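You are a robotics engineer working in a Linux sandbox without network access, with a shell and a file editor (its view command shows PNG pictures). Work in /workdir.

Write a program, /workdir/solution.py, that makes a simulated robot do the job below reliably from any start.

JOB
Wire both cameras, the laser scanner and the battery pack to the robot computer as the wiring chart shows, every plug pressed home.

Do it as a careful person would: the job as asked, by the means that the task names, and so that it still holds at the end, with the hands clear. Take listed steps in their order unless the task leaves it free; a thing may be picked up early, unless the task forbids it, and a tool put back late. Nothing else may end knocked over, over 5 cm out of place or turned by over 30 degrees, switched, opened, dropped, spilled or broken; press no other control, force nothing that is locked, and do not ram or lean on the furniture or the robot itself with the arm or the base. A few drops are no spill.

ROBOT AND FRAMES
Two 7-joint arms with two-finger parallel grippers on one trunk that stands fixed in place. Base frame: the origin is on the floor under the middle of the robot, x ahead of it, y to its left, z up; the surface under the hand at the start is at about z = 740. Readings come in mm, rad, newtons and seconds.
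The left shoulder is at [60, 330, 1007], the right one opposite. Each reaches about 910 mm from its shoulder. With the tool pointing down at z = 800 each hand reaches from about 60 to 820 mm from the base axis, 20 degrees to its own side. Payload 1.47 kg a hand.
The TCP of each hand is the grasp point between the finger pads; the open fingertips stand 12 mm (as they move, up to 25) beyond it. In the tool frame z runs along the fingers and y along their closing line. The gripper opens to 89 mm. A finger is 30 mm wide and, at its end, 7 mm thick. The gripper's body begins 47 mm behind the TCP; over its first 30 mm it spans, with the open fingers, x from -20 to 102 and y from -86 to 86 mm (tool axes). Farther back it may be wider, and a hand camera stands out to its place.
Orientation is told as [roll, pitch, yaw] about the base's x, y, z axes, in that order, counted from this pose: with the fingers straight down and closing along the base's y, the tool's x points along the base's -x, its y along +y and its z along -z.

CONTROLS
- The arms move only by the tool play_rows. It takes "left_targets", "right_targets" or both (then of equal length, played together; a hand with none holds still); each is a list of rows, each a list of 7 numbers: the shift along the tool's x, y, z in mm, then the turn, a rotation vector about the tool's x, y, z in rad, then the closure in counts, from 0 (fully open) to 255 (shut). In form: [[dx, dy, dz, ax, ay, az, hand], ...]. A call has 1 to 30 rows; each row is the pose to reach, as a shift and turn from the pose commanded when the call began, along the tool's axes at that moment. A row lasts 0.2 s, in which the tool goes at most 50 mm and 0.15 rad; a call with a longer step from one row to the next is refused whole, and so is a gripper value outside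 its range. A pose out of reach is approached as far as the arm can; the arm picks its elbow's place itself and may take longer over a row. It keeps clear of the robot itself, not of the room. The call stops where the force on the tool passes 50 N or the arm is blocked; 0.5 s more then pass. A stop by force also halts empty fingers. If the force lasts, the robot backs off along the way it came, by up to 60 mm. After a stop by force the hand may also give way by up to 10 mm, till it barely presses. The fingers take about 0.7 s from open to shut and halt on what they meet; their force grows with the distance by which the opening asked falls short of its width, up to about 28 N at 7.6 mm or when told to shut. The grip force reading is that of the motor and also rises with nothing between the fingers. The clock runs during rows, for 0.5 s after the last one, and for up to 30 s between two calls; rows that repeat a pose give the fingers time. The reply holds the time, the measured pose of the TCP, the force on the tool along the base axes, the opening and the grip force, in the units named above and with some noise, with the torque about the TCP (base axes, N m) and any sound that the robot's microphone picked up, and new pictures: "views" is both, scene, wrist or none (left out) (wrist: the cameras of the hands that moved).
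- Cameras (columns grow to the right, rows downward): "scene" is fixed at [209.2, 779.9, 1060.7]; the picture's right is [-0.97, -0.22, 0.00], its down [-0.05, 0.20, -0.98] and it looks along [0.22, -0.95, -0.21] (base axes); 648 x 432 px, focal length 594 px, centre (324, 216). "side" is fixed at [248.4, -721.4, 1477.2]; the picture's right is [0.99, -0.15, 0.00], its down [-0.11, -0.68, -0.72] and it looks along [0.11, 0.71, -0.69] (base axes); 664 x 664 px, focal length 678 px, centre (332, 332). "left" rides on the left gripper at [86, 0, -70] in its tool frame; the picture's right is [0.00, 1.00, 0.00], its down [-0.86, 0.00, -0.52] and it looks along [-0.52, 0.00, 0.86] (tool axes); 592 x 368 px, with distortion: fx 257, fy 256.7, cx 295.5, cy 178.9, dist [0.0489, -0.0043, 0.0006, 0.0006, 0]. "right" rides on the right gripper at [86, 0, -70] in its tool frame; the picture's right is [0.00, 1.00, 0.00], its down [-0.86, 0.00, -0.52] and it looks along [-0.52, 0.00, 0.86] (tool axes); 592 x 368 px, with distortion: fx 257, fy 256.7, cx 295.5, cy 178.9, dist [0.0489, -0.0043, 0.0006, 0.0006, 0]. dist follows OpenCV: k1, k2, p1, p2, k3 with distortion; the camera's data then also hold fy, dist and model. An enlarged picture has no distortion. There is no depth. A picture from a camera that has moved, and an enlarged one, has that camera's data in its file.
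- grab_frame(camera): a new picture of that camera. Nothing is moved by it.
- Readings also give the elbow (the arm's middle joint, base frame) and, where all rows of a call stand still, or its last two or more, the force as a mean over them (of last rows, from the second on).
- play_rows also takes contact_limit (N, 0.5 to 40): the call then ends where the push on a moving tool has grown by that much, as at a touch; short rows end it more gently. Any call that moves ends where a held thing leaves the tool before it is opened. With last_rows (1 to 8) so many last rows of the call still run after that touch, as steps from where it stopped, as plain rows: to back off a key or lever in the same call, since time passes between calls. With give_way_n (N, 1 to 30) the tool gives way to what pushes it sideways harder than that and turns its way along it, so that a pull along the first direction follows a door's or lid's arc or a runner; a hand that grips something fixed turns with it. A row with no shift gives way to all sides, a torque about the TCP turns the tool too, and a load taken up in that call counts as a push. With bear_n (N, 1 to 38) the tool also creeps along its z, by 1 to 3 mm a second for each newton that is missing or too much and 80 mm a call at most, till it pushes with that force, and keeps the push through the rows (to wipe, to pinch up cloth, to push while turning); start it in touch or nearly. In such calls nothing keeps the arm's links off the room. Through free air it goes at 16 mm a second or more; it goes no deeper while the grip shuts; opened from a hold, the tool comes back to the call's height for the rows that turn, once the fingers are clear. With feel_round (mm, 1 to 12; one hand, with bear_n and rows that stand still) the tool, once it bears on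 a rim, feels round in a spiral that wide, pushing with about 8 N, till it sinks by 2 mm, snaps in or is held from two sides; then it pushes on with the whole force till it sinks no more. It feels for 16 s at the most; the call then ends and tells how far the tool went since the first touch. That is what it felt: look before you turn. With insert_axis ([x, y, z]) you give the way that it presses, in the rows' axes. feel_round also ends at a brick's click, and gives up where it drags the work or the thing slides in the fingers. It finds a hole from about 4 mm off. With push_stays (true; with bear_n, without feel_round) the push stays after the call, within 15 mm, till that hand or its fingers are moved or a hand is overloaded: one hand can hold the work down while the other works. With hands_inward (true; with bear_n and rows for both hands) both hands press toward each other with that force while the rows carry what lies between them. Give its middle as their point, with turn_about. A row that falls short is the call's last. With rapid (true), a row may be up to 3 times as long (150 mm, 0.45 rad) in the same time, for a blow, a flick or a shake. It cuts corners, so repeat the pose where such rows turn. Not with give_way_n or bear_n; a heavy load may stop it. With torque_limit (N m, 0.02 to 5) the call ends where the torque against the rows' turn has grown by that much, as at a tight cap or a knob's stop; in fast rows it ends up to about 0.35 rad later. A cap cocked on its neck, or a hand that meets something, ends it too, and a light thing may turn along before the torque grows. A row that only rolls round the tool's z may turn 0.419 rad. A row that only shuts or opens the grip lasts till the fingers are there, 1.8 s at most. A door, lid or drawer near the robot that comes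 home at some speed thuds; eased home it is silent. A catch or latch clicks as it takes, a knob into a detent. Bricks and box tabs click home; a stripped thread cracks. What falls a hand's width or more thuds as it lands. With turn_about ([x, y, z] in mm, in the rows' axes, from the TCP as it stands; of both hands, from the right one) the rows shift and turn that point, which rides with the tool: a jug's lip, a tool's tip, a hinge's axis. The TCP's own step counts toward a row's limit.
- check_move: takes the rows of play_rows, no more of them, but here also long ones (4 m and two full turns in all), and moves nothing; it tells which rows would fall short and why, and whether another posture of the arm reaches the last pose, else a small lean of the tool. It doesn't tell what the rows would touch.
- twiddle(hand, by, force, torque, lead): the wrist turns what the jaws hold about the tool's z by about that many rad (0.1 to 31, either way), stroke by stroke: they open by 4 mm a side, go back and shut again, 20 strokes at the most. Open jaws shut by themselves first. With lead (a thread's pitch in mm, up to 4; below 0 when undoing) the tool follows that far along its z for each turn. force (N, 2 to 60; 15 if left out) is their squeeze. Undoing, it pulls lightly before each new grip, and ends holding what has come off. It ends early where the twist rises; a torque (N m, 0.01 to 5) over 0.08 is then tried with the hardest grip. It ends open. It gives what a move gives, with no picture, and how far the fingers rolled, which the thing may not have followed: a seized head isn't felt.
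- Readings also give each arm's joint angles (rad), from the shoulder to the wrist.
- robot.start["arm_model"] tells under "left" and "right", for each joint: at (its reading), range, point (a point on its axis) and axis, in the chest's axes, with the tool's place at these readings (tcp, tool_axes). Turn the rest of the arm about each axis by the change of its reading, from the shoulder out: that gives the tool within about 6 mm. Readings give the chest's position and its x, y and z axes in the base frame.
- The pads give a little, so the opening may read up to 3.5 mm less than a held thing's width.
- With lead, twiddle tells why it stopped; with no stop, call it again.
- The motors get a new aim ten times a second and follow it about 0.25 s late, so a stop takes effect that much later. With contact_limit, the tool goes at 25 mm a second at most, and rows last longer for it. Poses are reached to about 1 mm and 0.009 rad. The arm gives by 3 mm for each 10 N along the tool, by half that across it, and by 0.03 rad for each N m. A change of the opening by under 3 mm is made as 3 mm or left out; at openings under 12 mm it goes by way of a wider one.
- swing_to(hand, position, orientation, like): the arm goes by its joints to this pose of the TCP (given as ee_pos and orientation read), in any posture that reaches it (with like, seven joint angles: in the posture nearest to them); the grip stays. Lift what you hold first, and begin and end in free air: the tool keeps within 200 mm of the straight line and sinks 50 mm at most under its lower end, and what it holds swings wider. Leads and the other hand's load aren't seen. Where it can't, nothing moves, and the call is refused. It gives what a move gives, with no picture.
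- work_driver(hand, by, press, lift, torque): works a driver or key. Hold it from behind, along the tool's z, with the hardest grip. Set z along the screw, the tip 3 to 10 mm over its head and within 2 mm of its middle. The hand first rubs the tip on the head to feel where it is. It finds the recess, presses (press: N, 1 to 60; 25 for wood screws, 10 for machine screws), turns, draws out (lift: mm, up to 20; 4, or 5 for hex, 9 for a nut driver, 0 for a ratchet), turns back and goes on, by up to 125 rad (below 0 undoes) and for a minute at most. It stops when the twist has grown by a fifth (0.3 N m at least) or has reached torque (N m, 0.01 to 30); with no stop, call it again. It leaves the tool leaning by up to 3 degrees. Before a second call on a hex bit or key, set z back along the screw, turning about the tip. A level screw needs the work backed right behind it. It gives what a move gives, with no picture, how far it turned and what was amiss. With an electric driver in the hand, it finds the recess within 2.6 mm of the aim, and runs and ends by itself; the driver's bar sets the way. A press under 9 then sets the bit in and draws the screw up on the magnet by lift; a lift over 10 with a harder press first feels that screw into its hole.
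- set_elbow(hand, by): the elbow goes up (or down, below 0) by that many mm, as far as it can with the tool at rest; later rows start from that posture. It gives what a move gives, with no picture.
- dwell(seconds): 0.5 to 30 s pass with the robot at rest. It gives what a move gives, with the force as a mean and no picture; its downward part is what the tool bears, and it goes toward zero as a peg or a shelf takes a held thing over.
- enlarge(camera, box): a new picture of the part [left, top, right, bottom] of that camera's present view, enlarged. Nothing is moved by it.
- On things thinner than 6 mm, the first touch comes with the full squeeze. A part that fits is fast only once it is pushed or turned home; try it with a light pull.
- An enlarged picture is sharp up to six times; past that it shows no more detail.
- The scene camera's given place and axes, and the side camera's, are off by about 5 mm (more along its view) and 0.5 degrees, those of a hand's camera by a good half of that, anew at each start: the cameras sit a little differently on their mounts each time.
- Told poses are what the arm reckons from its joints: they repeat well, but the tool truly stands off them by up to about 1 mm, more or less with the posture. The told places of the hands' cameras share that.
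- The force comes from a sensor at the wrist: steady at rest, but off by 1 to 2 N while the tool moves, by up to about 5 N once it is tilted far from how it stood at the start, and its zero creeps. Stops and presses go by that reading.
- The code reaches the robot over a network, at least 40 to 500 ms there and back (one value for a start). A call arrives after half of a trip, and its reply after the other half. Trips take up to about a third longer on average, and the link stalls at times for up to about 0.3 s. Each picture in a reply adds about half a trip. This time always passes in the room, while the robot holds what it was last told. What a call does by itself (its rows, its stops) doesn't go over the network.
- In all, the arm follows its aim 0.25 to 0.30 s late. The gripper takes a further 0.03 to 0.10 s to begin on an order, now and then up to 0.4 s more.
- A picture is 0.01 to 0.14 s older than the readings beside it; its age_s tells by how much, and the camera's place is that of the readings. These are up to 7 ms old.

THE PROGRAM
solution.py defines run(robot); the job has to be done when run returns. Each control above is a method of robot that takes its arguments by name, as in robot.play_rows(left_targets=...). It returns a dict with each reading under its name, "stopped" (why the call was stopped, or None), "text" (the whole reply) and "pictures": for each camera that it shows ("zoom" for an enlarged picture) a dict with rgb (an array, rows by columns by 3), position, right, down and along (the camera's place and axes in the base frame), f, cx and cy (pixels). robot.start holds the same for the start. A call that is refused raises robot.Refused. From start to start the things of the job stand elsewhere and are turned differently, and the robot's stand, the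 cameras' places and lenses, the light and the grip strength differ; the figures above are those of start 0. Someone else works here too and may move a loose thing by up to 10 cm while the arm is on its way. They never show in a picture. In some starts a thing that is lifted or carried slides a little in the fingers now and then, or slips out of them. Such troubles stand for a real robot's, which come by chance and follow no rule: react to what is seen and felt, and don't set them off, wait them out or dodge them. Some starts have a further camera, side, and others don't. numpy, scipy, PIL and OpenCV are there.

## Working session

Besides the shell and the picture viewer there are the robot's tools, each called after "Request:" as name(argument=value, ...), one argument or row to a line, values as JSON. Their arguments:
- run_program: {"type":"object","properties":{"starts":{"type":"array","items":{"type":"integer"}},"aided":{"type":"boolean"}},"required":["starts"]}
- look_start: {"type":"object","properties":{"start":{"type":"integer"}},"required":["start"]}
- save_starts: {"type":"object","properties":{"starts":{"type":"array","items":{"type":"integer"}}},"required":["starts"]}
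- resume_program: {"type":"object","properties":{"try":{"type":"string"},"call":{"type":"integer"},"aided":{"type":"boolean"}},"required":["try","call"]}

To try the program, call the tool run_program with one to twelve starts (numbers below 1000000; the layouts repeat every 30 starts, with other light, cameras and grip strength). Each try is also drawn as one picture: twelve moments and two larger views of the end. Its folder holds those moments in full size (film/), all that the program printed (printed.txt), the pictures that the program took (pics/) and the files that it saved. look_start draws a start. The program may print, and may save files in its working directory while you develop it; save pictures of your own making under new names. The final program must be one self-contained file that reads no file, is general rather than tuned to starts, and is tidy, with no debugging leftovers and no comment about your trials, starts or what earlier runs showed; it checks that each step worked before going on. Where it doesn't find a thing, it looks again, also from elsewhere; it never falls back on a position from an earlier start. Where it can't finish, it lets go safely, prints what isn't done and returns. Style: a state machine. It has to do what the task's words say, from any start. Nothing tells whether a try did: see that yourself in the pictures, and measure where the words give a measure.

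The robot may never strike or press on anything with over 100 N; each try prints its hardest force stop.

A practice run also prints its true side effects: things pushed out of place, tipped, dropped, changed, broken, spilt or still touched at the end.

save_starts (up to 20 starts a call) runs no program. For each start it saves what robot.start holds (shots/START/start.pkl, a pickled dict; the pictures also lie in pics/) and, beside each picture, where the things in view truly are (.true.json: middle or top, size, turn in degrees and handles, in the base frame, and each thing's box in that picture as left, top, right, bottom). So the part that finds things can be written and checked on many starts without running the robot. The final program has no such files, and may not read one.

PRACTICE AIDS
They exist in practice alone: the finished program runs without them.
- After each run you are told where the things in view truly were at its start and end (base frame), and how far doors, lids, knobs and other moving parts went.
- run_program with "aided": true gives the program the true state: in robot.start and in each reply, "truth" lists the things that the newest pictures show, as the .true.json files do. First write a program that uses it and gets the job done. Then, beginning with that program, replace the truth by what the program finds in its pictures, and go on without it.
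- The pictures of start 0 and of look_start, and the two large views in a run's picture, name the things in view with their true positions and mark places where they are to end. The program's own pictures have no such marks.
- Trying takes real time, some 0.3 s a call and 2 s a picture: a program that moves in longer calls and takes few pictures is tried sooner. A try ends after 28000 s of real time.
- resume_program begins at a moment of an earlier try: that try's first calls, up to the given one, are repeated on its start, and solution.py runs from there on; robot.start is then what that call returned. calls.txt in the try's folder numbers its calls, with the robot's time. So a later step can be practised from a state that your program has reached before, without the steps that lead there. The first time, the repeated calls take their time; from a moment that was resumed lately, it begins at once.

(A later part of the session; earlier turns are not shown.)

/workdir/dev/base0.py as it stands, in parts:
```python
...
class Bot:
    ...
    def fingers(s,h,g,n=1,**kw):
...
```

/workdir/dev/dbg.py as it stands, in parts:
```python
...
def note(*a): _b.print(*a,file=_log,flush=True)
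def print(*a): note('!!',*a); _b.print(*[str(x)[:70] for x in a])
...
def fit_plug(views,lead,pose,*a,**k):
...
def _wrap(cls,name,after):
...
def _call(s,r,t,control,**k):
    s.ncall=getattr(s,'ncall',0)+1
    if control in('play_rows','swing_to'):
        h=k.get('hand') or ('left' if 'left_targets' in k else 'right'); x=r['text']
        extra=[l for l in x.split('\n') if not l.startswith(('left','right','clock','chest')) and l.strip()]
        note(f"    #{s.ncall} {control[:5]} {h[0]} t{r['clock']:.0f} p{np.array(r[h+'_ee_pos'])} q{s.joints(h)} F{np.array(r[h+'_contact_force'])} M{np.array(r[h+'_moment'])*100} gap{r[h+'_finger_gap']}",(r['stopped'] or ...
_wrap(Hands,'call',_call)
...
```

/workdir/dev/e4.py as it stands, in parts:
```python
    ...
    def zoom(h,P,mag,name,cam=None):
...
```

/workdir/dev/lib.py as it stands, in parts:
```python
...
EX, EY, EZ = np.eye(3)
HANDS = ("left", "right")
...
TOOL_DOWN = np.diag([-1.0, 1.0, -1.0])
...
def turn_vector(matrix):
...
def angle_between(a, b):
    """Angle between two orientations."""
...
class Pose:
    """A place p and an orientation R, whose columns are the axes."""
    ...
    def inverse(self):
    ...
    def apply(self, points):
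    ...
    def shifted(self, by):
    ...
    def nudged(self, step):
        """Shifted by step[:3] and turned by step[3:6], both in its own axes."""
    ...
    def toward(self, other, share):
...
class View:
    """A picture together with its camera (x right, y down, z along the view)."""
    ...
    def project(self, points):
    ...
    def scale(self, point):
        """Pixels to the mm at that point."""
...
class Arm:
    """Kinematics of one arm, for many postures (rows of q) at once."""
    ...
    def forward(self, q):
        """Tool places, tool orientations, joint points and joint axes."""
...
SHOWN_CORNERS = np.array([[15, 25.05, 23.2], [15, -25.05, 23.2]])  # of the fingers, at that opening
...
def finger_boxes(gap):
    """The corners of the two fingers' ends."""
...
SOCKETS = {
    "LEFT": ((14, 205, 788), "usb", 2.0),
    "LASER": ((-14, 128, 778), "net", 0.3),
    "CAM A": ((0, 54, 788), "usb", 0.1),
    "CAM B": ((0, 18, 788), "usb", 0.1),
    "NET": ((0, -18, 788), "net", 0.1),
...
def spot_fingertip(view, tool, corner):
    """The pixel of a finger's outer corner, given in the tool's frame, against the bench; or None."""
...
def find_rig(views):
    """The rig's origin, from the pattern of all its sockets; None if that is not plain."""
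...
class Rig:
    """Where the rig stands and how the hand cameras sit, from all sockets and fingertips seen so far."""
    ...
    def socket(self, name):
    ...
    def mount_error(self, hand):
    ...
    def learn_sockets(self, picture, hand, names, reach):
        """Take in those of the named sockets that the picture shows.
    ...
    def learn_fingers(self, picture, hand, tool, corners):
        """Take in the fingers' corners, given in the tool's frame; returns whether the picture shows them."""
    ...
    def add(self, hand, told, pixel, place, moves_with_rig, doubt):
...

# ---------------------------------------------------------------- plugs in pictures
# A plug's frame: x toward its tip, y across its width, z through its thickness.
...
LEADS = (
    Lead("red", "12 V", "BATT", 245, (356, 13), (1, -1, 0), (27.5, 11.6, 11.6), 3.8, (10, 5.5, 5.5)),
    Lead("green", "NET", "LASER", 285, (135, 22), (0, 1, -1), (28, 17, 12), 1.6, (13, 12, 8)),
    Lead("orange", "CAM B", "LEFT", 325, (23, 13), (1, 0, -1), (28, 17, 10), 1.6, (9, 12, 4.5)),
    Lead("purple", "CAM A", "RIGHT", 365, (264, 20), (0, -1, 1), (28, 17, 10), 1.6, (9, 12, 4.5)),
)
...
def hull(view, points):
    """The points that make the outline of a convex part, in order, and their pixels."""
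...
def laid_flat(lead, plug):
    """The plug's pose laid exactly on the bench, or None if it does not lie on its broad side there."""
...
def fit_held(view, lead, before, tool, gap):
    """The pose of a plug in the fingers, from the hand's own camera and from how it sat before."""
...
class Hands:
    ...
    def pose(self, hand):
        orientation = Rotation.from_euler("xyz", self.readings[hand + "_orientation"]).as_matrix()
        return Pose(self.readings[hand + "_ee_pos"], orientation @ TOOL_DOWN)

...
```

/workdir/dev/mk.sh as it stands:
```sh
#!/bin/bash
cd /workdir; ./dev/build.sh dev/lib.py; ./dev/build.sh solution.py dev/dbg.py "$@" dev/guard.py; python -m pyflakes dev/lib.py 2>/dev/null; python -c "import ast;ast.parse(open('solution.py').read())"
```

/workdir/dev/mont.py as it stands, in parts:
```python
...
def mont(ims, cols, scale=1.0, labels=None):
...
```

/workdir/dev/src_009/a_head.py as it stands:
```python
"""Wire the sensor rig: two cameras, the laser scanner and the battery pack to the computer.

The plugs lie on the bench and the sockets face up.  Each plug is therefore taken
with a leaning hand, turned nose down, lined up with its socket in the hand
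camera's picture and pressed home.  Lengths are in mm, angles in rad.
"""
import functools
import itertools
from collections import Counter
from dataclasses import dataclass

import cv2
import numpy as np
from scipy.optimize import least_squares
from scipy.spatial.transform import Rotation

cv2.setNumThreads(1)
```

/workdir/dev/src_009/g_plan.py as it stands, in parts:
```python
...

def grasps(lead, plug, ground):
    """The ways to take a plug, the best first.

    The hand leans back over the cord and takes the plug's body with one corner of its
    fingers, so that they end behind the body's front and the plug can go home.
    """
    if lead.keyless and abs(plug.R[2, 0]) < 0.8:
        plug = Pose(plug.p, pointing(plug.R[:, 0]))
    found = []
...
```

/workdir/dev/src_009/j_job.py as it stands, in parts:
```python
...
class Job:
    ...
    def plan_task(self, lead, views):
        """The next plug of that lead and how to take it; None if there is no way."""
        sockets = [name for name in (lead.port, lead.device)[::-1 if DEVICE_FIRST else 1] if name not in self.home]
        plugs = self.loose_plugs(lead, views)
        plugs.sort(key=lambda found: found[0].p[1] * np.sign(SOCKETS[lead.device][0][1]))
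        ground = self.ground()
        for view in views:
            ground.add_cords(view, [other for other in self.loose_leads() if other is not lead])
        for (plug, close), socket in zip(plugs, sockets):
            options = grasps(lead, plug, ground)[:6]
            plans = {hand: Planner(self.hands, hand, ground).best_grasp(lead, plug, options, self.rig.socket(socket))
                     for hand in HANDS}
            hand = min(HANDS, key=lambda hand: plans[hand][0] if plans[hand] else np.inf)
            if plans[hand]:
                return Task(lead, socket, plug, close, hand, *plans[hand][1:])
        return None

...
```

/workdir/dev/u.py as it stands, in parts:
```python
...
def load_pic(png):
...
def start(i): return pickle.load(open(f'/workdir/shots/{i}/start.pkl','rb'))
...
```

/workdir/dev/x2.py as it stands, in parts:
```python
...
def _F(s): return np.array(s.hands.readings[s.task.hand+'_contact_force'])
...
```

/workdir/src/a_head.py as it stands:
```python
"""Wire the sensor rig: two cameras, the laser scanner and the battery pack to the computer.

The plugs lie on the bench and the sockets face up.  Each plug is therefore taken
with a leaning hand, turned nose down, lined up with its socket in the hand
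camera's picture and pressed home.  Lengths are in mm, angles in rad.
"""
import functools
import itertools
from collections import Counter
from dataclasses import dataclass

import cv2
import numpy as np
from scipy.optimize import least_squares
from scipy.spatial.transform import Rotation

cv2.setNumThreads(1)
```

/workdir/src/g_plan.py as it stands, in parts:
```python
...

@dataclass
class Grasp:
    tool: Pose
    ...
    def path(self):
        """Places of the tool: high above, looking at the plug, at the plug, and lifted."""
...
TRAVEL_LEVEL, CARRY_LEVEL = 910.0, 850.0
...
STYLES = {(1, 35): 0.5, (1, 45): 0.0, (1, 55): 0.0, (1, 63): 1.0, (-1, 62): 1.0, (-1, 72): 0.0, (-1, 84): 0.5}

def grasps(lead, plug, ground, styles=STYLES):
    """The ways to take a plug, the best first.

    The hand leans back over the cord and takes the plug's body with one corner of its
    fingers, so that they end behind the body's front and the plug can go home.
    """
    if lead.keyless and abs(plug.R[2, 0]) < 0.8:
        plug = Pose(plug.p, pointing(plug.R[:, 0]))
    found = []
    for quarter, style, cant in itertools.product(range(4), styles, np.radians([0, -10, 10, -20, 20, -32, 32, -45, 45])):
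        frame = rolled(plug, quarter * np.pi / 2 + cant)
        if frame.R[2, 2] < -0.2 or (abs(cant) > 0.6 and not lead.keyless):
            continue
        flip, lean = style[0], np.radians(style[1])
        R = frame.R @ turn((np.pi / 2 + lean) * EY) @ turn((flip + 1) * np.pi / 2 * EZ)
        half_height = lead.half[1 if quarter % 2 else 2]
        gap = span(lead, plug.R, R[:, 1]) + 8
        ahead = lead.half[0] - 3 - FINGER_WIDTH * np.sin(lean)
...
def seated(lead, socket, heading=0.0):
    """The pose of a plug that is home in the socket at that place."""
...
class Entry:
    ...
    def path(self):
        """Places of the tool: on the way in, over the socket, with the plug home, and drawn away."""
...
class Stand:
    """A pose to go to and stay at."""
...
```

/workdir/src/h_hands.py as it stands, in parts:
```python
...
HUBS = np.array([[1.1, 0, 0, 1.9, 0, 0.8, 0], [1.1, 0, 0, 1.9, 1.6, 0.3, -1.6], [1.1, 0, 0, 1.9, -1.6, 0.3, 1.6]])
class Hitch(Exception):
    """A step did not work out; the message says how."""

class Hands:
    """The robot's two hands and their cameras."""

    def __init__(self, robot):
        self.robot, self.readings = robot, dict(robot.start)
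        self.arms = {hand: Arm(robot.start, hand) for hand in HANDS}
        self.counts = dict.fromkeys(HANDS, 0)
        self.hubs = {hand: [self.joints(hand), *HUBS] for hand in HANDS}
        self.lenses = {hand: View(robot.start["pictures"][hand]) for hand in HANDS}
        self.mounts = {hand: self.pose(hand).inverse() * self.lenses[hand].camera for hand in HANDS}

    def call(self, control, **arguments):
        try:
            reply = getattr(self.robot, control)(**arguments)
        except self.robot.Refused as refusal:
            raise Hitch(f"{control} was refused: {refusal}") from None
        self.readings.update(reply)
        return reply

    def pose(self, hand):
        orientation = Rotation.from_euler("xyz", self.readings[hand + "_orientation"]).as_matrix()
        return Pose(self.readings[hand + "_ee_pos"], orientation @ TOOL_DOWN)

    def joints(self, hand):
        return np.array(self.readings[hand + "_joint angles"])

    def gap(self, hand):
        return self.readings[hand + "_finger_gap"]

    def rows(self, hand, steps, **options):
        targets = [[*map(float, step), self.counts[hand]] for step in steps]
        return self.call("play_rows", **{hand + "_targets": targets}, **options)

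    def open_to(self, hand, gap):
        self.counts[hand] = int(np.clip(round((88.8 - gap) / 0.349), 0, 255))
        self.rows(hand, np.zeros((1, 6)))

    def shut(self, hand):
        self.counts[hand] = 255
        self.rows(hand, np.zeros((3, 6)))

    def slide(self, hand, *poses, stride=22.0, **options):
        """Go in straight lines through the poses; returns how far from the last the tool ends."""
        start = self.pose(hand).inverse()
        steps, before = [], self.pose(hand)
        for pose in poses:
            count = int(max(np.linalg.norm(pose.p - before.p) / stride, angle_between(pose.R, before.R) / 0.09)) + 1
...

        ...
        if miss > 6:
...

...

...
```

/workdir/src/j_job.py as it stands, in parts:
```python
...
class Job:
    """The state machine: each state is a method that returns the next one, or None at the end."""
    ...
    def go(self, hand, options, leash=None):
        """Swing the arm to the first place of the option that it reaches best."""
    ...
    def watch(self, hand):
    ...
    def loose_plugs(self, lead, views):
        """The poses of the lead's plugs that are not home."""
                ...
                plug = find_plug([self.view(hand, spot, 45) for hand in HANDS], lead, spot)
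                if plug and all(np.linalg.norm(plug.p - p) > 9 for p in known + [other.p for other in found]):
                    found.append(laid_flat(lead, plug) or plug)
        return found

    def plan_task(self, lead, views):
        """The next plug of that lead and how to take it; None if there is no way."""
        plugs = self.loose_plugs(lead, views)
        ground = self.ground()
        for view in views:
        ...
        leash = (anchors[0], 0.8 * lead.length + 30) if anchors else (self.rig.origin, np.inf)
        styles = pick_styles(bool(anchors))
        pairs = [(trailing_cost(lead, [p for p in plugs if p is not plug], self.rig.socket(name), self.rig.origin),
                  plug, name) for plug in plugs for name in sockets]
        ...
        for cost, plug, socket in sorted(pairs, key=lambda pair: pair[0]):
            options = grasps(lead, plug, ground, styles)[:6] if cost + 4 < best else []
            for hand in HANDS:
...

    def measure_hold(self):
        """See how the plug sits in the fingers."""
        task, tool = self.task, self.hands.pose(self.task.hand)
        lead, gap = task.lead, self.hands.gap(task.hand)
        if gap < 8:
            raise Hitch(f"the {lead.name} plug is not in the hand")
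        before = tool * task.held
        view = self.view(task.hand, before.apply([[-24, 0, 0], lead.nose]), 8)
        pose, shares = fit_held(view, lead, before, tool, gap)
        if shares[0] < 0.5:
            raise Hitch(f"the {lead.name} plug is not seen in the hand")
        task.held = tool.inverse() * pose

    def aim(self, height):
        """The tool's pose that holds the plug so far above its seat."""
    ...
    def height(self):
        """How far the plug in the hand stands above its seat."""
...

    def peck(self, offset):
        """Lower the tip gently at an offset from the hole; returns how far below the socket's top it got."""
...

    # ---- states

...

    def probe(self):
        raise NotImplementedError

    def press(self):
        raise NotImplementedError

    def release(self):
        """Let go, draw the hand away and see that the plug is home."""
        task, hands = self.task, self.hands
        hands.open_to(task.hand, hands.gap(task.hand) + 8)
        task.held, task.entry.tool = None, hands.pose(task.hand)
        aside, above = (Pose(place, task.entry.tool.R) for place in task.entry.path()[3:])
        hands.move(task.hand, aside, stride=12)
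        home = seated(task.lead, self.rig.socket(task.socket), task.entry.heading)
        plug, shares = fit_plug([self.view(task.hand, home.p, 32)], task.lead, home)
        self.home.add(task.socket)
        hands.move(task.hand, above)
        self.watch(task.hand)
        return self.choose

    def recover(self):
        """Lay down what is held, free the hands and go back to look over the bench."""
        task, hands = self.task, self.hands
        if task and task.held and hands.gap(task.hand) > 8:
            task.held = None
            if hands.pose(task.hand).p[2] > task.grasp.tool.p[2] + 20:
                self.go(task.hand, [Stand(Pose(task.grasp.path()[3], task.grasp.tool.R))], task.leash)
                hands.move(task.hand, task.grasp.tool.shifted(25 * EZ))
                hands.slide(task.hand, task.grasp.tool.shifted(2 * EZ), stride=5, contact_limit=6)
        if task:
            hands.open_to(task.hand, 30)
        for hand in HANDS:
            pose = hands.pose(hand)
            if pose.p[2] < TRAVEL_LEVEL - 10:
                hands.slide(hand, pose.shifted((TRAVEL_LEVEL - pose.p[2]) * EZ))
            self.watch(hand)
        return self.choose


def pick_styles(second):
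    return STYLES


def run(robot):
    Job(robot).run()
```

```bash
cd /workdir/dev; cat > w2.py <<'E'
from u import *
exec(open('lib.py').read())
np.set_printoptions(precision=2,suppress=True,linewidth=200)
outs=[]
for s in map(int,sys.argv[1:]):
    st=start(s); R=f'/workdir/runs/011_start{s}/pics/'; fs=sorted(glob.glob(R+'*zoom.png'))[:6]
    mounts={h:Pose(st[h+'_ee_pos'],Rotation.from_euler('xyz',st[h+'_orientation']).as_matrix()@TOOL_DOWN).inverse()*View(st['pictures'][h]).camera for h in HANDS}
    rig=Rig(find_rig([View(st['pictures'][h]) for h in HANDS])); P=[load_pic(f) for f in fs]
    for h,p in zip(HANDS,P): rig.learn_sockets(p,h,SOCKETS,15)
    for h,pf,ps in zip(HANDS,P[2::2],P[3::2]):
        tool=View(pf).camera*mounts[h].inverse()
        def res():
            v=View(pf,rig.mount_error(h)); px=[spot_fingertip(v,tool,c) for c in SHOWN_CORNERS]
            return [None if q is None else (q-v.project(tool.apply(c)))/v.scale(tool.apply(c)) for q,c in zip(px,SHOWN_CORNERS)]
        a=res(); ok=rig.learn_fingers(pf,h,tool,SHOWN_CORNERS); b=res(); rig.learn_sockets(ps,h,[l.port for l in LEADS],9)
        print(s,h,ok,a,b,res(),rig.values[3:].reshape(2,6)[HANDS.index(h)]*[1,1,1,1000,1000,1000])
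        v=View(pf,rig.mount_error(h)); im=np.clip(255*(v.rgb[:,:,::-1]/255.)**.6,0,255).astype(np.uint8).copy()
        for q in v.project(tool.apply(SHOWN_CORNERS)): cv2.circle(im,tuple(np.int32(q)),3,(0,0,255),-1)
        for b in finger_boxes(36): cv2.polylines(im,[np.int32(hull(v,tool.apply(b))[1])],True,(0,255,255))
        outs.append(f'/tmp/w{s}{h}.jpg'); cv2.imwrite(outs[-1],im)
import os; os.system('python mont.py /tmp/m.png 3 0.8 '+' '.join(outs))
E
python w2.py 4 7 3
```

```text
4 left True [array([ 2.14, -0.59]), array([ 1.22, -0.73])] [array([-0.  ,  0.07]), array([-0.  , -0.04])] [array([0.06, 0.05]), array([-0.03, -0.04])] [-2.42  0.66  0.64  6.46  1.26 -3.18]
4 right True [array([ 1.51, -2.01]), array([ 0.72, -2.02])] [array([0.  , 0.02]), array([ 0.  , -0.05])] [array([-0.04,  0.03]), array([ 0.04, -0.02])] [-1.63  2.71  4.48  2.03  0.86  2.23]
7 left True [array([0.53, 0.54]), array([-0.5 ,  0.61])] [array([ 0.01, -0.02]), array([-0.01,  0.02])] [array([-0.05,  0.  ]), array([0.02, 0.01])] [ 0.37 -1.24  3.54 -2.73 -5.8   0.16]
7 right True [array([-0.13, -0.51]), array([-1.22, -0.5 ])] [array([0.02, 0.  ]), array([-0.04, -0.01])] [array([ 0.05, -0.02]), array([-0.08, -0.01])] [ 0.48  2.34 -0.14 -2.32 -0.53 -0.59]
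3 left False [array([2.75, 1.07]), None] [array([2.75, 1.07]), None] [array([2.75, 1.07]), None] [-0.34 -1.03  2.22  2.47 -0.29 -0.49]
3 right False [None, None] [None, None] [None, None] [ 0.49  0.56  3.96 -2.65 -2.02  0.46]
```

View /tmp/m.png

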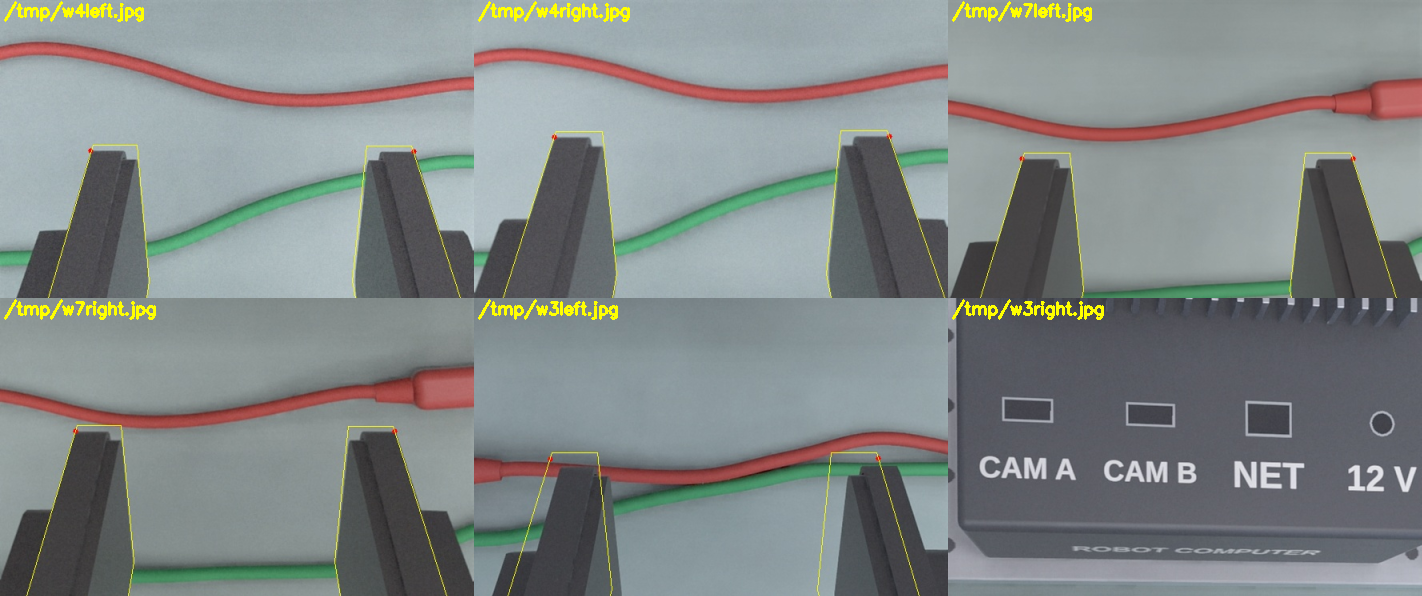

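```bash
cd /workdir; python - <<'E'
import re
p='src/a_head.py'; s=open(p).read(); s=s.replace("import itertools\n","import itertools\nimport time\n"); open(p,'w').write(s)
p='src/h_hands.py'; s=open(p).read()
a=s.index('class Hands:'); 
s=s[:a]+'''class Hands:
    """The robot's two hands and their cameras."""

    def __init__(self, robot):
        self.robot, self.readings, self.poses = robot, {}, {}
        self.read(robot.start)
        self.aims = dict(self.poses)  # the commanded poses, from which rows count
        self.arms = {hand: Arm(robot.start, hand) for hand in HANDS}
        self.counts = dict.fromkeys(HANDS, 0)
        self.hubs = {hand: [self.joints(hand), *HUBS] for hand in HANDS}
        self.lenses = {hand: View(robot.start["pictures"][hand]) for hand in HANDS}
        self.mounts = {hand: self.pose(hand).inverse() * self.lenses[hand].camera for hand in HANDS}
        self.unsettled = set()

    def read(self, reply):
        self.readings.update(reply)
        for hand in HANDS:
            if hand + "_ee_pos" in reply:
                orientation = Rotation.from_euler("xyz", reply[hand + "_orientation"]).as_matrix()
                self.poses[hand] = Pose(reply[hand + "_ee_pos"], orientation @ TOOL_DOWN)

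    def call(self, control, **arguments):
        try:
            reply = getattr(self.robot, control)(**arguments)
        except self.robot.Refused as refusal:
            raise Hitch(f"{control} was refused: {refusal}") from None
        self.read(reply)
        return reply

    def pose(self, hand):
        return self.poses[hand]

    def joints(self, hand):
        return np.array(self.readings[hand + "_joint angles"])

    def gap(self, hand):
        return self.readings[hand + "_finger_gap"]

    def force(self, hand):
        return np.array(self.readings[hand + "_contact_force"])

    def rows(self, hand, steps, **options):
        targets = [[*map(float, step), self.counts[hand]] for step in steps]
        reply = self.call("play_rows", **{hand + "_targets": targets}, **options)
        self.aims[hand] = self.pose(hand) if reply["stopped"] else self.aims[hand].nudged(np.array(steps[-1]))
        self.unsettled.add(hand)
        return reply

    def open_to(self, hand, gap):
        self.counts[hand] = int(np.clip(round((88.8 - gap) / 0.349), 0, 255))
        self.rows(hand, np.zeros((1, 6)))

    def shut(self, hand):
        self.counts[hand] = 255
        self.rows(hand, np.zeros((3, 6)))

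    def slide(self, hand, *poses, stride=22.0, **options):
        """Go in straight lines through the poses; returns how far from the last the tool ends."""
        start, before, steps = self.aims[hand].inverse(), self.aims[hand], []
        for pose in poses:
            count = int(max(np.linalg.norm(pose.p - before.p) / stride, angle_between(pose.R, before.R) / 0.09)) + 1
            for k in range(1, count + 1):
                step = start * before.toward(pose, k / count)
                steps.append([*step.p, *turn_vector(step.R)])
            before = pose
        self.rows(hand, steps[:29] + steps[:29][-1:], **options)
        return np.linalg.norm(self.pose(hand).p - before.p)

    def move(self, hand, *poses, **options):
        """Like slide, through what is to be free air."""
        miss = self.slide(hand, *poses, **options)
        if miss > 2.5 and not self.readings["stopped"]:
            self.aims[hand] = self.pose(hand)
            miss = self.slide(hand, poses[-1], **options)
        if miss > 6:
            raise Hitch(f"the {hand} hand ended {miss:.0f} mm short ({self.readings['stopped']})")

    def swing(self, hand, postures):
        for joints in postures:
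            (p,), (R,), _, _ = self.arms[hand].forward(joints[None])
            orientation = Rotation.from_matrix(R @ TOOL_DOWN).as_euler("xyz")
            reply = self.call("swing_to", hand=hand, position=p.tolist(), orientation=orientation.tolist(),
                              like=joints.tolist())
            self.aims[hand] = self.pose(hand) if reply["stopped"] else Pose(p, R)
            self.unsettled.add(hand)
            if reply["stopped"] or np.linalg.norm(self.pose(hand).p - p) > 15:
                raise Hitch(f"the {hand} arm's swing was cut short ({reply['stopped']})")

    def enlarge(self, hand, points, margin):
        """A picture from the hand's camera, at rest, of the points and a margin in mm round them."""
        if hand in self.unsettled:
            time.sleep(0.5)
            self.unsettled.clear()
        lens, points = self.lenses[hand], np.atleast_2d(points)
        lens.camera = self.pose(hand) * self.mounts[hand]
        pixels = np.clip(lens.project(points), 0, lens.size)
        half = np.ptp(pixels, axis=0) / 2 + margin * abs(lens.scale(points.mean(0)))
        half = lens.size * np.clip((half / lens.size).max(), 1 / 12, 1 / 2)
        middle = np.clip((pixels.max(0) + pixels.min(0)) / 2, half, lens.size - half)
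        box = [int(round(v)) for v in (*(middle - half), *(middle + half))]
        picture = self.call("enlarge", camera=hand, box=box)["pictures"]["zoom"]
        self.poses[hand] = View(picture).camera * self.mounts[hand].inverse()
        return picture
'''
open(p,'w').write(s)
E
cat runs/011_start4/pics/015_zoom.json | head -c 700; echo; cat runs/011_start4/pics/000_left.json | head -c 700
```

```text
{"position": [515.3, 95.0, 958.9], "right": [0.0025, -0.9958, 0.0914], "down": [-0.9845, -0.0185, -0.1744], "along": [0.1753, -0.0895, -0.9804], "f": 926.9, "cx": 306.8, "cy": 78.5, "age_s": 0.035}
{"position": [309.9, 240.1, 1112.3], "right": [-0.0005, 1.0, 0.0003], "down": [0.8553, 0.0003, 0.5181], "along": [0.5181, 0.0006, -0.8553], "f": 257.0, "cx": 295.5, "cy": 178.9, "fy": 256.7, "dist": [0.0489, -0.0043, 0.0006, 0.0006, 0], "model": "radial", "age_s": 0.026}
```

```bash
cd /workdir; python - <<'E'
p='src/j_job.py'; s=open(p).read()
def rep(a,b):
    global s
    assert s.count(a)==1,(s.count(a),a); s=s.replace(a,b)
rep('''        styles = pick_styles(bool(anchors))
''','')
rep("grasps(lead, plug, ground, styles)[:6]","grasps(lead, plug, ground)[:6]")
rep('''

def pick_styles(second):
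    return STYLES
''','')
a=s.index('    def measure_hold'); b=s.index('    def aim(')
s=s[:a]+'''    def measure_hold(self):
        """See how the plug sits in the fingers."""
        task, hands = self.task, self.hands
        lead, gap = task.lead, hands.gap(task.hand)
        if gap < 8:
            raise Hitch(f"the {lead.name} plug is not in the hand")
        view = self.view(task.hand, (hands.pose(task.hand) * task.held).apply([[-24, 0, 0], lead.nose]), 8)
        tool = hands.pose(task.hand)
        pose, shares = fit_held(view, lead, tool * task.held, tool, gap)
        if shares[0] < 0.45:
            raise Hitch(f"the {lead.name} plug is not seen in the hand")
        task.held = tool.inverse() * pose

'''+s[b:]
a=s.index('    def peck('); b=s.index('    # ---- states')
s=s[:a]+s[b:]
a=s.index('    def probe(')
s=s[:a]+'''    def probe(self):
        """Feel for the hole with a light push."""
        task, hands = self.task, self.hands
        down = hands.pose(task.hand).R.T @ -EZ
        reply = hands.rows(task.hand, np.zeros((5, 6)), bear_n=12, feel_round=3.5, insert_axis=down.tolist())
        if "snap" in reply["text"]:
            return self.release
        if self.height() < task.lead.depth - 2.5:
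            return self.press
        return self.back_out

    def press(self):
        """Push the plug home step by step, giving way to the side."""
        task, hands = self.task, self.hands
        for _ in range(12):
            push = hands.force(task.hand)
            step = np.array([*np.clip(0.2 * push[:2], -1, 1), -2.5])
            hands.slide(task.hand, hands.aims[task.hand].shifted(step), stride=1.5)
            if "snap" in hands.readings["text"]:
                return self.release
            if hands.force(task.hand)[2] > 32 or hands.readings["stopped"] or self.height() < -3:
                break
        return self.release if self.height() < task.lead.depth - 4 else self.back_out

    def back_out(self):
        """Lift a plug that has missed its hole, to line it up anew."""
        task, hands = self.task, self.hands
        hands.move(task.hand, hands.pose(task.hand).shifted((task.lead.depth + 14 - self.height()) * EZ), stride=6)
        task.searches += 1
        if task.searches >= 3:
            raise Hitch(f"the {task.lead.name} plug does not go into {task.socket}")
        return self.align

    def release(self):
        """Let go, draw the hand away and see that the plug is home."""
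        task, hands = self.task, self.hands
        task.held, task.entry.tool = None, hands.pose(task.hand)
        hands.slide(task.hand, task.entry.tool)
        hands.open_to(task.hand, hands.gap(task.hand) + 8)
        aside, above = (Pose(place, task.entry.tool.R) for place in task.entry.path()[3:])
        hands.move(task.hand, aside, stride=12)
        home = seated(task.lead, self.rig.socket(task.socket), task.entry.heading)
        plug, shares = fit_plug([self.view(task.hand, home.p, 32)], task.lead, home)
        hands.move(task.hand, above)
        if shares[0] < 0.5 or not is_home(plug, home):
            raise Hitch(f"the {task.lead.name} plug is not home in {task.socket}")
        self.home.add(task.socket)
        self.watch(task.hand)
        return self.choose

    def lay_down(self):
        """Put the plug in the hand back where it was taken."""
        task, hands = self.task, self.hands
        if hands.pose(task.hand).p[2] > task.grasp.tool.p[2] + 20:
            self.go(task.hand, [Stand(Pose(task.grasp.path()[3], task.grasp.tool.R))], task.leash)
            hands.move(task.hand, task.grasp.tool.shifted(25 * EZ))
            hands.slide(task.hand, task.grasp.tool.shifted(2 * EZ), stride=5, contact_limit=6)

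    def recover(self):
        """Lay down what is held, free the hands and go back to look over the bench."""
        task, hands = self.task, self.hands
        if task and task.held and hands.gap(task.hand) > 8:
            task.held = None
            self.lay_down()
        if task:
            hands.open_to(task.hand, 30)
        for hand in HANDS:
            pose = hands.pose(hand)
            if pose.p[2] < TRAVEL_LEVEL - 10:
                hands.slide(hand, pose.shifted((TRAVEL_LEVEL - pose.p[2]) * EZ))
            self.watch(hand)
        return self.choose


def run(robot):
    Job(robot).run()
'''
rep('''        plugs = self.loose_plugs(lead, views)
        ground''','''        plugs = self.loose_plugs(lead, views)
        ground''')
rep('''                if plug and all(np.linalg.norm(plug.p - p) > 9 for p in known + [other.p for other in found]):
                    found.append(laid_flat(lead, plug) or plug)
''','''                if plug and all(np.linalg.norm(plug.p - p) > 9 for p in known + [other.p for other in found]):
                    found.append(laid_flat(lead, plug) or plug)
        for name in (lead.port, lead.device):
            for plug in [plug for plug in found if is_home(plug, seated(lead, self.rig.socket(name)))]:
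                self.home.add(name)
                found.remove(plug)
''')
open(p,'w').write(s)
p='src/g_plan.py'; s=open(p).read()
rep('''@dataclass
class Entry:''','''def is_home(plug, seat):
    off = plug.p - seat.p
    return np.hypot(*off[:2]) < 4 and off[2] < 2.3 and plug.R[2, 0] < -0.97


@dataclass
class Entry:''')
rep("def grasps(lead, plug, ground, styles=STYLES):","def grasps(lead, plug, ground):")
rep("range(4), styles, np","range(4), STYLES, np")
open(p,'w').write(s)
p='dev/dbg.py'; s=open(p).read()
rep('''p{np.array(r[h+'_ee_pos'])} q''','''p{np.array(r[h+'_ee_pos'])} q''')
rep("_J=[]\n",'''def _F(s): return s.hands.force(s.task.hand)
def _pr(s,r,t):
    k=s.task; x=s.hands.readings['text']; i=x.find('first touch'); note(' probe',r.__name__,'at',s.hands.pose(k.hand).p-s.aim(0).p,'F',_F(s),'went',x[i+13:].split('\\n')[0] if i>0 else '',(s.hands.readings['stopped'] or '')[28:70],'SNAP' if 'snap' in x else '')
_wrap(Job,'probe',_pr)
def _ps(s,r,t):
    k=s.task; x=s.hands.readings['text']; note(' press',r.__name__,'at',s.hands.pose(k.hand).p-s.aim(0).p,'F',_F(s),'SNAP' if 'snap' in x else '')
_wrap(Job,'press',_ps)
def _rw(s,r,t,hand,*a,**k): note('    # off',s.pose(hand).p-s.aims[hand].p)
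_wrap(Hands,'rows',_rw); _wrap(Hands,'enlarge',_rw)
BUDGET=(420,1300)
_J=[]
''')
open(p,'w').write(s)
E
./dev/mk.sh
```

```text
(no output)
```

Request:
run_program(
  starts=[0,1,4,7],
  aided=true,
)

```text
start 0: the program ran to its end; ended at 636 s after 420 calls; force stops 1, the hardest at 50 N; side effects: none; picture: runs/012_start0/film.png
truly, at the start (base frame, mm): green lead middle [336.0, 16.0, 743.0]; green plug middle [338.0, 184.0, 746.0], turned -1.0 degrees; green plug middle [334.0, -151.0, 746.0], turned -1.0 degrees; red lead middle [385.0, -99.0, 743.0]; red plug middle [379.0, 46.0, 746.0], turned 2.0 degrees; red plug middle [389.0, -245.0, 746.0], turned 2.0 degrees; orange lead middle [314.0, -126.0, 743.0]; orange plug middle [317.0, 59.0, 745.0], turned -8.0 degrees; orange plug middle [342.0, -308.0, 745.0], turned 12.0 degrees; purple lead middle [259.0, -62.0, 743.0]; purple plug middle [260.0, 143.0, 745.0], turned 0.0 degrees; purple plug middle [259.0, -267.0, 745.0], turned 0.0 degrees; drive unit middle [288.0, -382.0, 771.0], turned -90.0 degrees; battery middle [395.0, -380.0, 751.0], turned -86.0 degrees
truly, at the end (base frame, mm): green lead middle [440.0, 18.0, 770.0]; green plug middle [486.0, 66.0, 754.0], turned -95.0 degrees; green plug middle [364.0, -103.0, 750.0], turned 173.0 degrees; red lead middle [475.0, -128.0, 879.0]; red plug middle [475.0, -81.0, 803.0], turned 48.0 degrees; red plug middle [465.0, -156.0, 796.0], turned -114.0 degrees; orange lead middle [467.0, -71.0, 830.0]; orange plug middle [421.0, -5.0, 753.0], turned -168.0 degrees; orange plug middle [475.0, -11.0, 805.0], turned -88.0 degrees; purple lead middle [425.0, -98.0, 799.0]; purple plug middle [475.0, 27.0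, 803.0], turned 90.0 degrees; purple plug middle [288.0, -219.0, 745.0], turned -55.0 degrees; drive unit middle [288.0, -382.0, 771.0], turned -90.0 degrees; battery middle [395.0, -380.0, 751.0], turned -86.0 degrees; drive unit middle [288.0, -468.0, 771.0], turned -90.0 degrees; motor board middle [395.0, -460.0, 751.0], turned -93.0 degrees
release: the red plug is not home in 12 V
release: the red plug is not home in BATT
carry: swing_to was refused: it found no way there; nothing moved
release: the orange plug is not home in CAM B
release: the green plug is not home in LASER
carry: the right arm finds no way
align: the green plug is not seen in the hand
release: the orange plug is not home in CAM B
OUT OF BUDGET

start 1: the program ran to its end; ended at 634 s after 420 calls; force stops 0; side effects: none; picture: runs/012_start1/film.png
truly, at the start (base frame, mm): green lead middle [345.0, 72.0, 743.0]; green plug middle [341.0, 240.0, 746.0], turned 1.0 degrees; green plug middle [349.0, -95.0, 746.0], turned 1.0 degrees; red lead middle [395.0, 95.0, 743.0]; red plug middle [390.0, 241.0, 746.0], turned 1.0 degrees; red plug middle [397.0, -50.0, 746.0], turned 1.0 degrees; orange lead middle [284.0, 107.0, 743.0]; orange plug middle [295.0, 293.0, 745.0], turned -4.0 degrees; orange plug middle [272.0, -78.0, 745.0], turned -4.0 degrees; purple lead middle [236.0, 133.0, 743.0]; purple plug middle [236.0, 338.0, 745.0], turned 0.0 degrees; purple plug middle [236.0, -73.0, 745.0], turned 0.0 degrees; wiring chart middle [729.0, 138.0, 873.0], turned -98.0 degrees; battery middle [395.0, -230.0, 751.0], turned -86.0 degrees; top deck middle [505.0, -270.0, 748.0], turned -88.0 degrees; drive unit middle [288.0, -232.0, 771.0], turned -90.0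 degrees
truly, at the end (base frame, mm): green lead middle [428.0, 143.0, 782.0]; green plug middle [461.0, 250.0, 791.0], turned 90.0 degrees; green plug middle [367.0, -3.0, 746.0], turned -22.0 degrees; red lead middle [438.0, 82.0, 849.0]; red plug middle [456.0, 34.0, 768.0], turned 51.0 degrees; red plug middle [475.0, 67.0, 804.0], turned -92.0 degrees; orange lead middle [457.0, 214.0, 848.0]; orange plug middle [475.0, 142.0, 804.0], turned 88.0 degrees; orange plug middle [488.0, 327.0, 803.0], turned -91.0 degrees; purple lead middle [482.0, 57.0, 866.0]; purple plug middle [469.0, 211.0, 772.0], turned 108.0 degrees; purple plug middle [488.0, -83.0, 803.0], turned -89.0 degrees; drive unit middle [288.0, -232.0, 771.0], turned -90.0 degrees; battery middle [395.0, -230.0, 751.0], turned -86.0 degrees; drive unit middle [288.0, -318.0, 771.0], turned -90.0 degrees; motor board middle [395.0, -310.0, 751.0], turned -93.0 degrees
release: the red plug is not home in 12 V
release: the red plug is not home in BATT
release: the red plug is not home in BATT
release: the right hand ended 17 mm short (None)
release: the purple plug is not home in CAM A
OUT OF BUDGET

start 4: the program ran to its end; ended at 521 s after 308 calls; force stops 1, the hardest at 50 N; side effects: none; picture: runs/012_start4/film.png
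truly, at the start (base frame, mm): green lead middle [512.0, 75.0, 743.0]; green plug middle [490.0, 241.0, 746.0], turned 7.0 degrees; green plug middle [533.0, -91.0, 746.0], turned 7.0 degrees; red lead middle [550.0, 123.0, 743.0]; red plug middle [548.0, 269.0, 746.0], turned 0.0 degrees; red plug middle [550.0, -23.0, 746.0], turned 0.0 degrees; orange lead middle [431.0, 80.0, 743.0]; orange plug middle [425.0, 266.0, 745.0], turned 2.0 degrees; orange plug middle [436.0, -105.0, 745.0], turned 2.0 degrees; purple lead middle [383.0, 16.0, 743.0]; purple plug middle [378.0, 222.0, 745.0], turned 1.0 degrees; purple plug middle [388.0, -189.0, 745.0], turned 1.0 degrees; drive unit middle [437.0, -282.0, 771.0], turned -90.0 degrees; battery middle [545.0, -280.0, 751.0], turned -86.0 degrees; drive unit middle [437.0, -368.0, 771.0], turned -90.0 degrees; motor board middle [545.0, -360.0, 751.0], turned -93.0 degrees
truly, at the end (base frame, mm): green lead middle [641.0, 136.0, 822.0]; green plug middle [610.0, 201.0, 793.0], turned 90.0 degrees; green plug middle [625.0, 54.0, 801.0], turned -91.0 degrees; red lead middle [647.0, 27.0, 796.0]; red plug middle [632.0, 166.0, 787.0], turned 26.0 degrees; red plug middle [608.0, -99.0, 764.0], turned -38.0 degrees; orange lead middle [603.0, 228.0, 802.0]; orange plug middle [573.0, 375.0, 705.0], turned 64.0 degrees; orange plug middle [625.0, 91.0, 803.0], turned -90.0 degrees; purple lead middle [624.0, 7.0, 846.0]; purple plug middle [549.0, 153.0, 756.0], turned 70.0 degrees; purple plug middle [639.0, -133.0, 803.0], turned -89.0 degrees; drive unit middle [437.0, -282.0, 771.0], turned -90.0 degrees; battery middle [545.0, -280.0, 751.0], turned -86.0 degrees; drive unit middle [437.0, -368.0, 771.0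], turned -90.0 degrees; motor board middle [545.0, -360.0, 751.0], turned -93.0 degrees
release: the red plug is not home in 12 V
release: the purple plug is not home in CAM A
choose: no loose plug is in sight and within reach
choose: no loose plug is in sight and within reach
choose: no loose plug is in sight and within reach
choose: no loose plug is in sight and within reach
Not done: no plug is home in LEFT, CAM A, 12 V, BATT

start 7: the program ran to its end; ended at 519 s after 350 calls; force stops 0; side effects: none; picture: runs/012_start7/film.png
truly, at the start (base frame, mm): green lead middle [505.0, -46.0, 743.0]; green plug middle [481.0, 120.0, 746.0], turned 8.0 degrees; green plug middle [528.0, -212.0, 746.0], turned 8.0 degrees; red lead middle [536.0, 103.0, 743.0]; red plug middle [525.0, 248.0, 746.0], turned 4.0 degrees; red plug middle [547.0, -43.0, 746.0], turned 4.0 degrees; orange lead middle [442.0, -62.0, 743.0]; orange plug middle [427.0, 123.0, 745.0], turned 4.0 degrees; orange plug middle [455.0, -247.0, 745.0], turned 4.0 degrees; purple lead middle [385.0, -18.0, 743.0]; purple plug middle [395.0, 187.0, 745.0], turned -3.0 degrees; purple plug middle [375.0, -223.0, 745.0], turned -3.0 degrees; drive unit middle [438.0, -332.0, 771.0], turned -90.0 degrees; battery middle [545.0, -330.0, 751.0], turned -86.0 degrees; drive unit middle [438.0, -418.0, 771.0], turned -90.0 degrees; motor board middle [545.0, -410.0, 751.0], turned -93.0 degrees
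truly, at the end (base frame, mm): green lead middle [608.0, 39.0, 814.0]; green plug middle [611.0, 151.0, 791.0], turned 90.0 degrees; green plug middle [545.0, -95.0, 754.0], turned -52.0 degrees; red lead middle [632.0, -83.0, 874.0]; red plug middle [615.0, -105.0, 797.0], turned 89.0 degrees; red plug middle [625.0, -32.0, 803.0], turned -94.0 degrees; orange lead middle [549.0, 133.0, 797.0]; orange plug middle [429.0, 28.0, 746.0], turned 151.0 degrees; orange plug middle [637.0, 224.0, 806.0], turned -89.0 degrees; purple lead middle [626.0, -48.0, 853.0]; purple plug middle [613.0, 111.0, 768.0], turned 54.0 degrees; purple plug middle [639.0, -183.0, 802.0], turned -91.0 degrees; drive unit middle [438.0, -332.0, 771.0], turned -90.0 degrees; battery middle [545.0, -330.0, 751.0], turned -86.0 degrees; drive unit middle [438.0, -418.0, 771.0], turned -90.0 degrees; motor board middle [545.0, -410.0, 751.0], turned -93.0 degrees
carry: the right arm finds no way
align: the purple plug is not seen in the hand
recover: the right arm finds no way
choose: no loose plug is in sight and within reach
choose: no loose plug is in sight and within reach
choose: no loose plug is in sight and within reach
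choose: no loose plug is in sight and within reach
Not done: no plug is home in CAM A, NET
```

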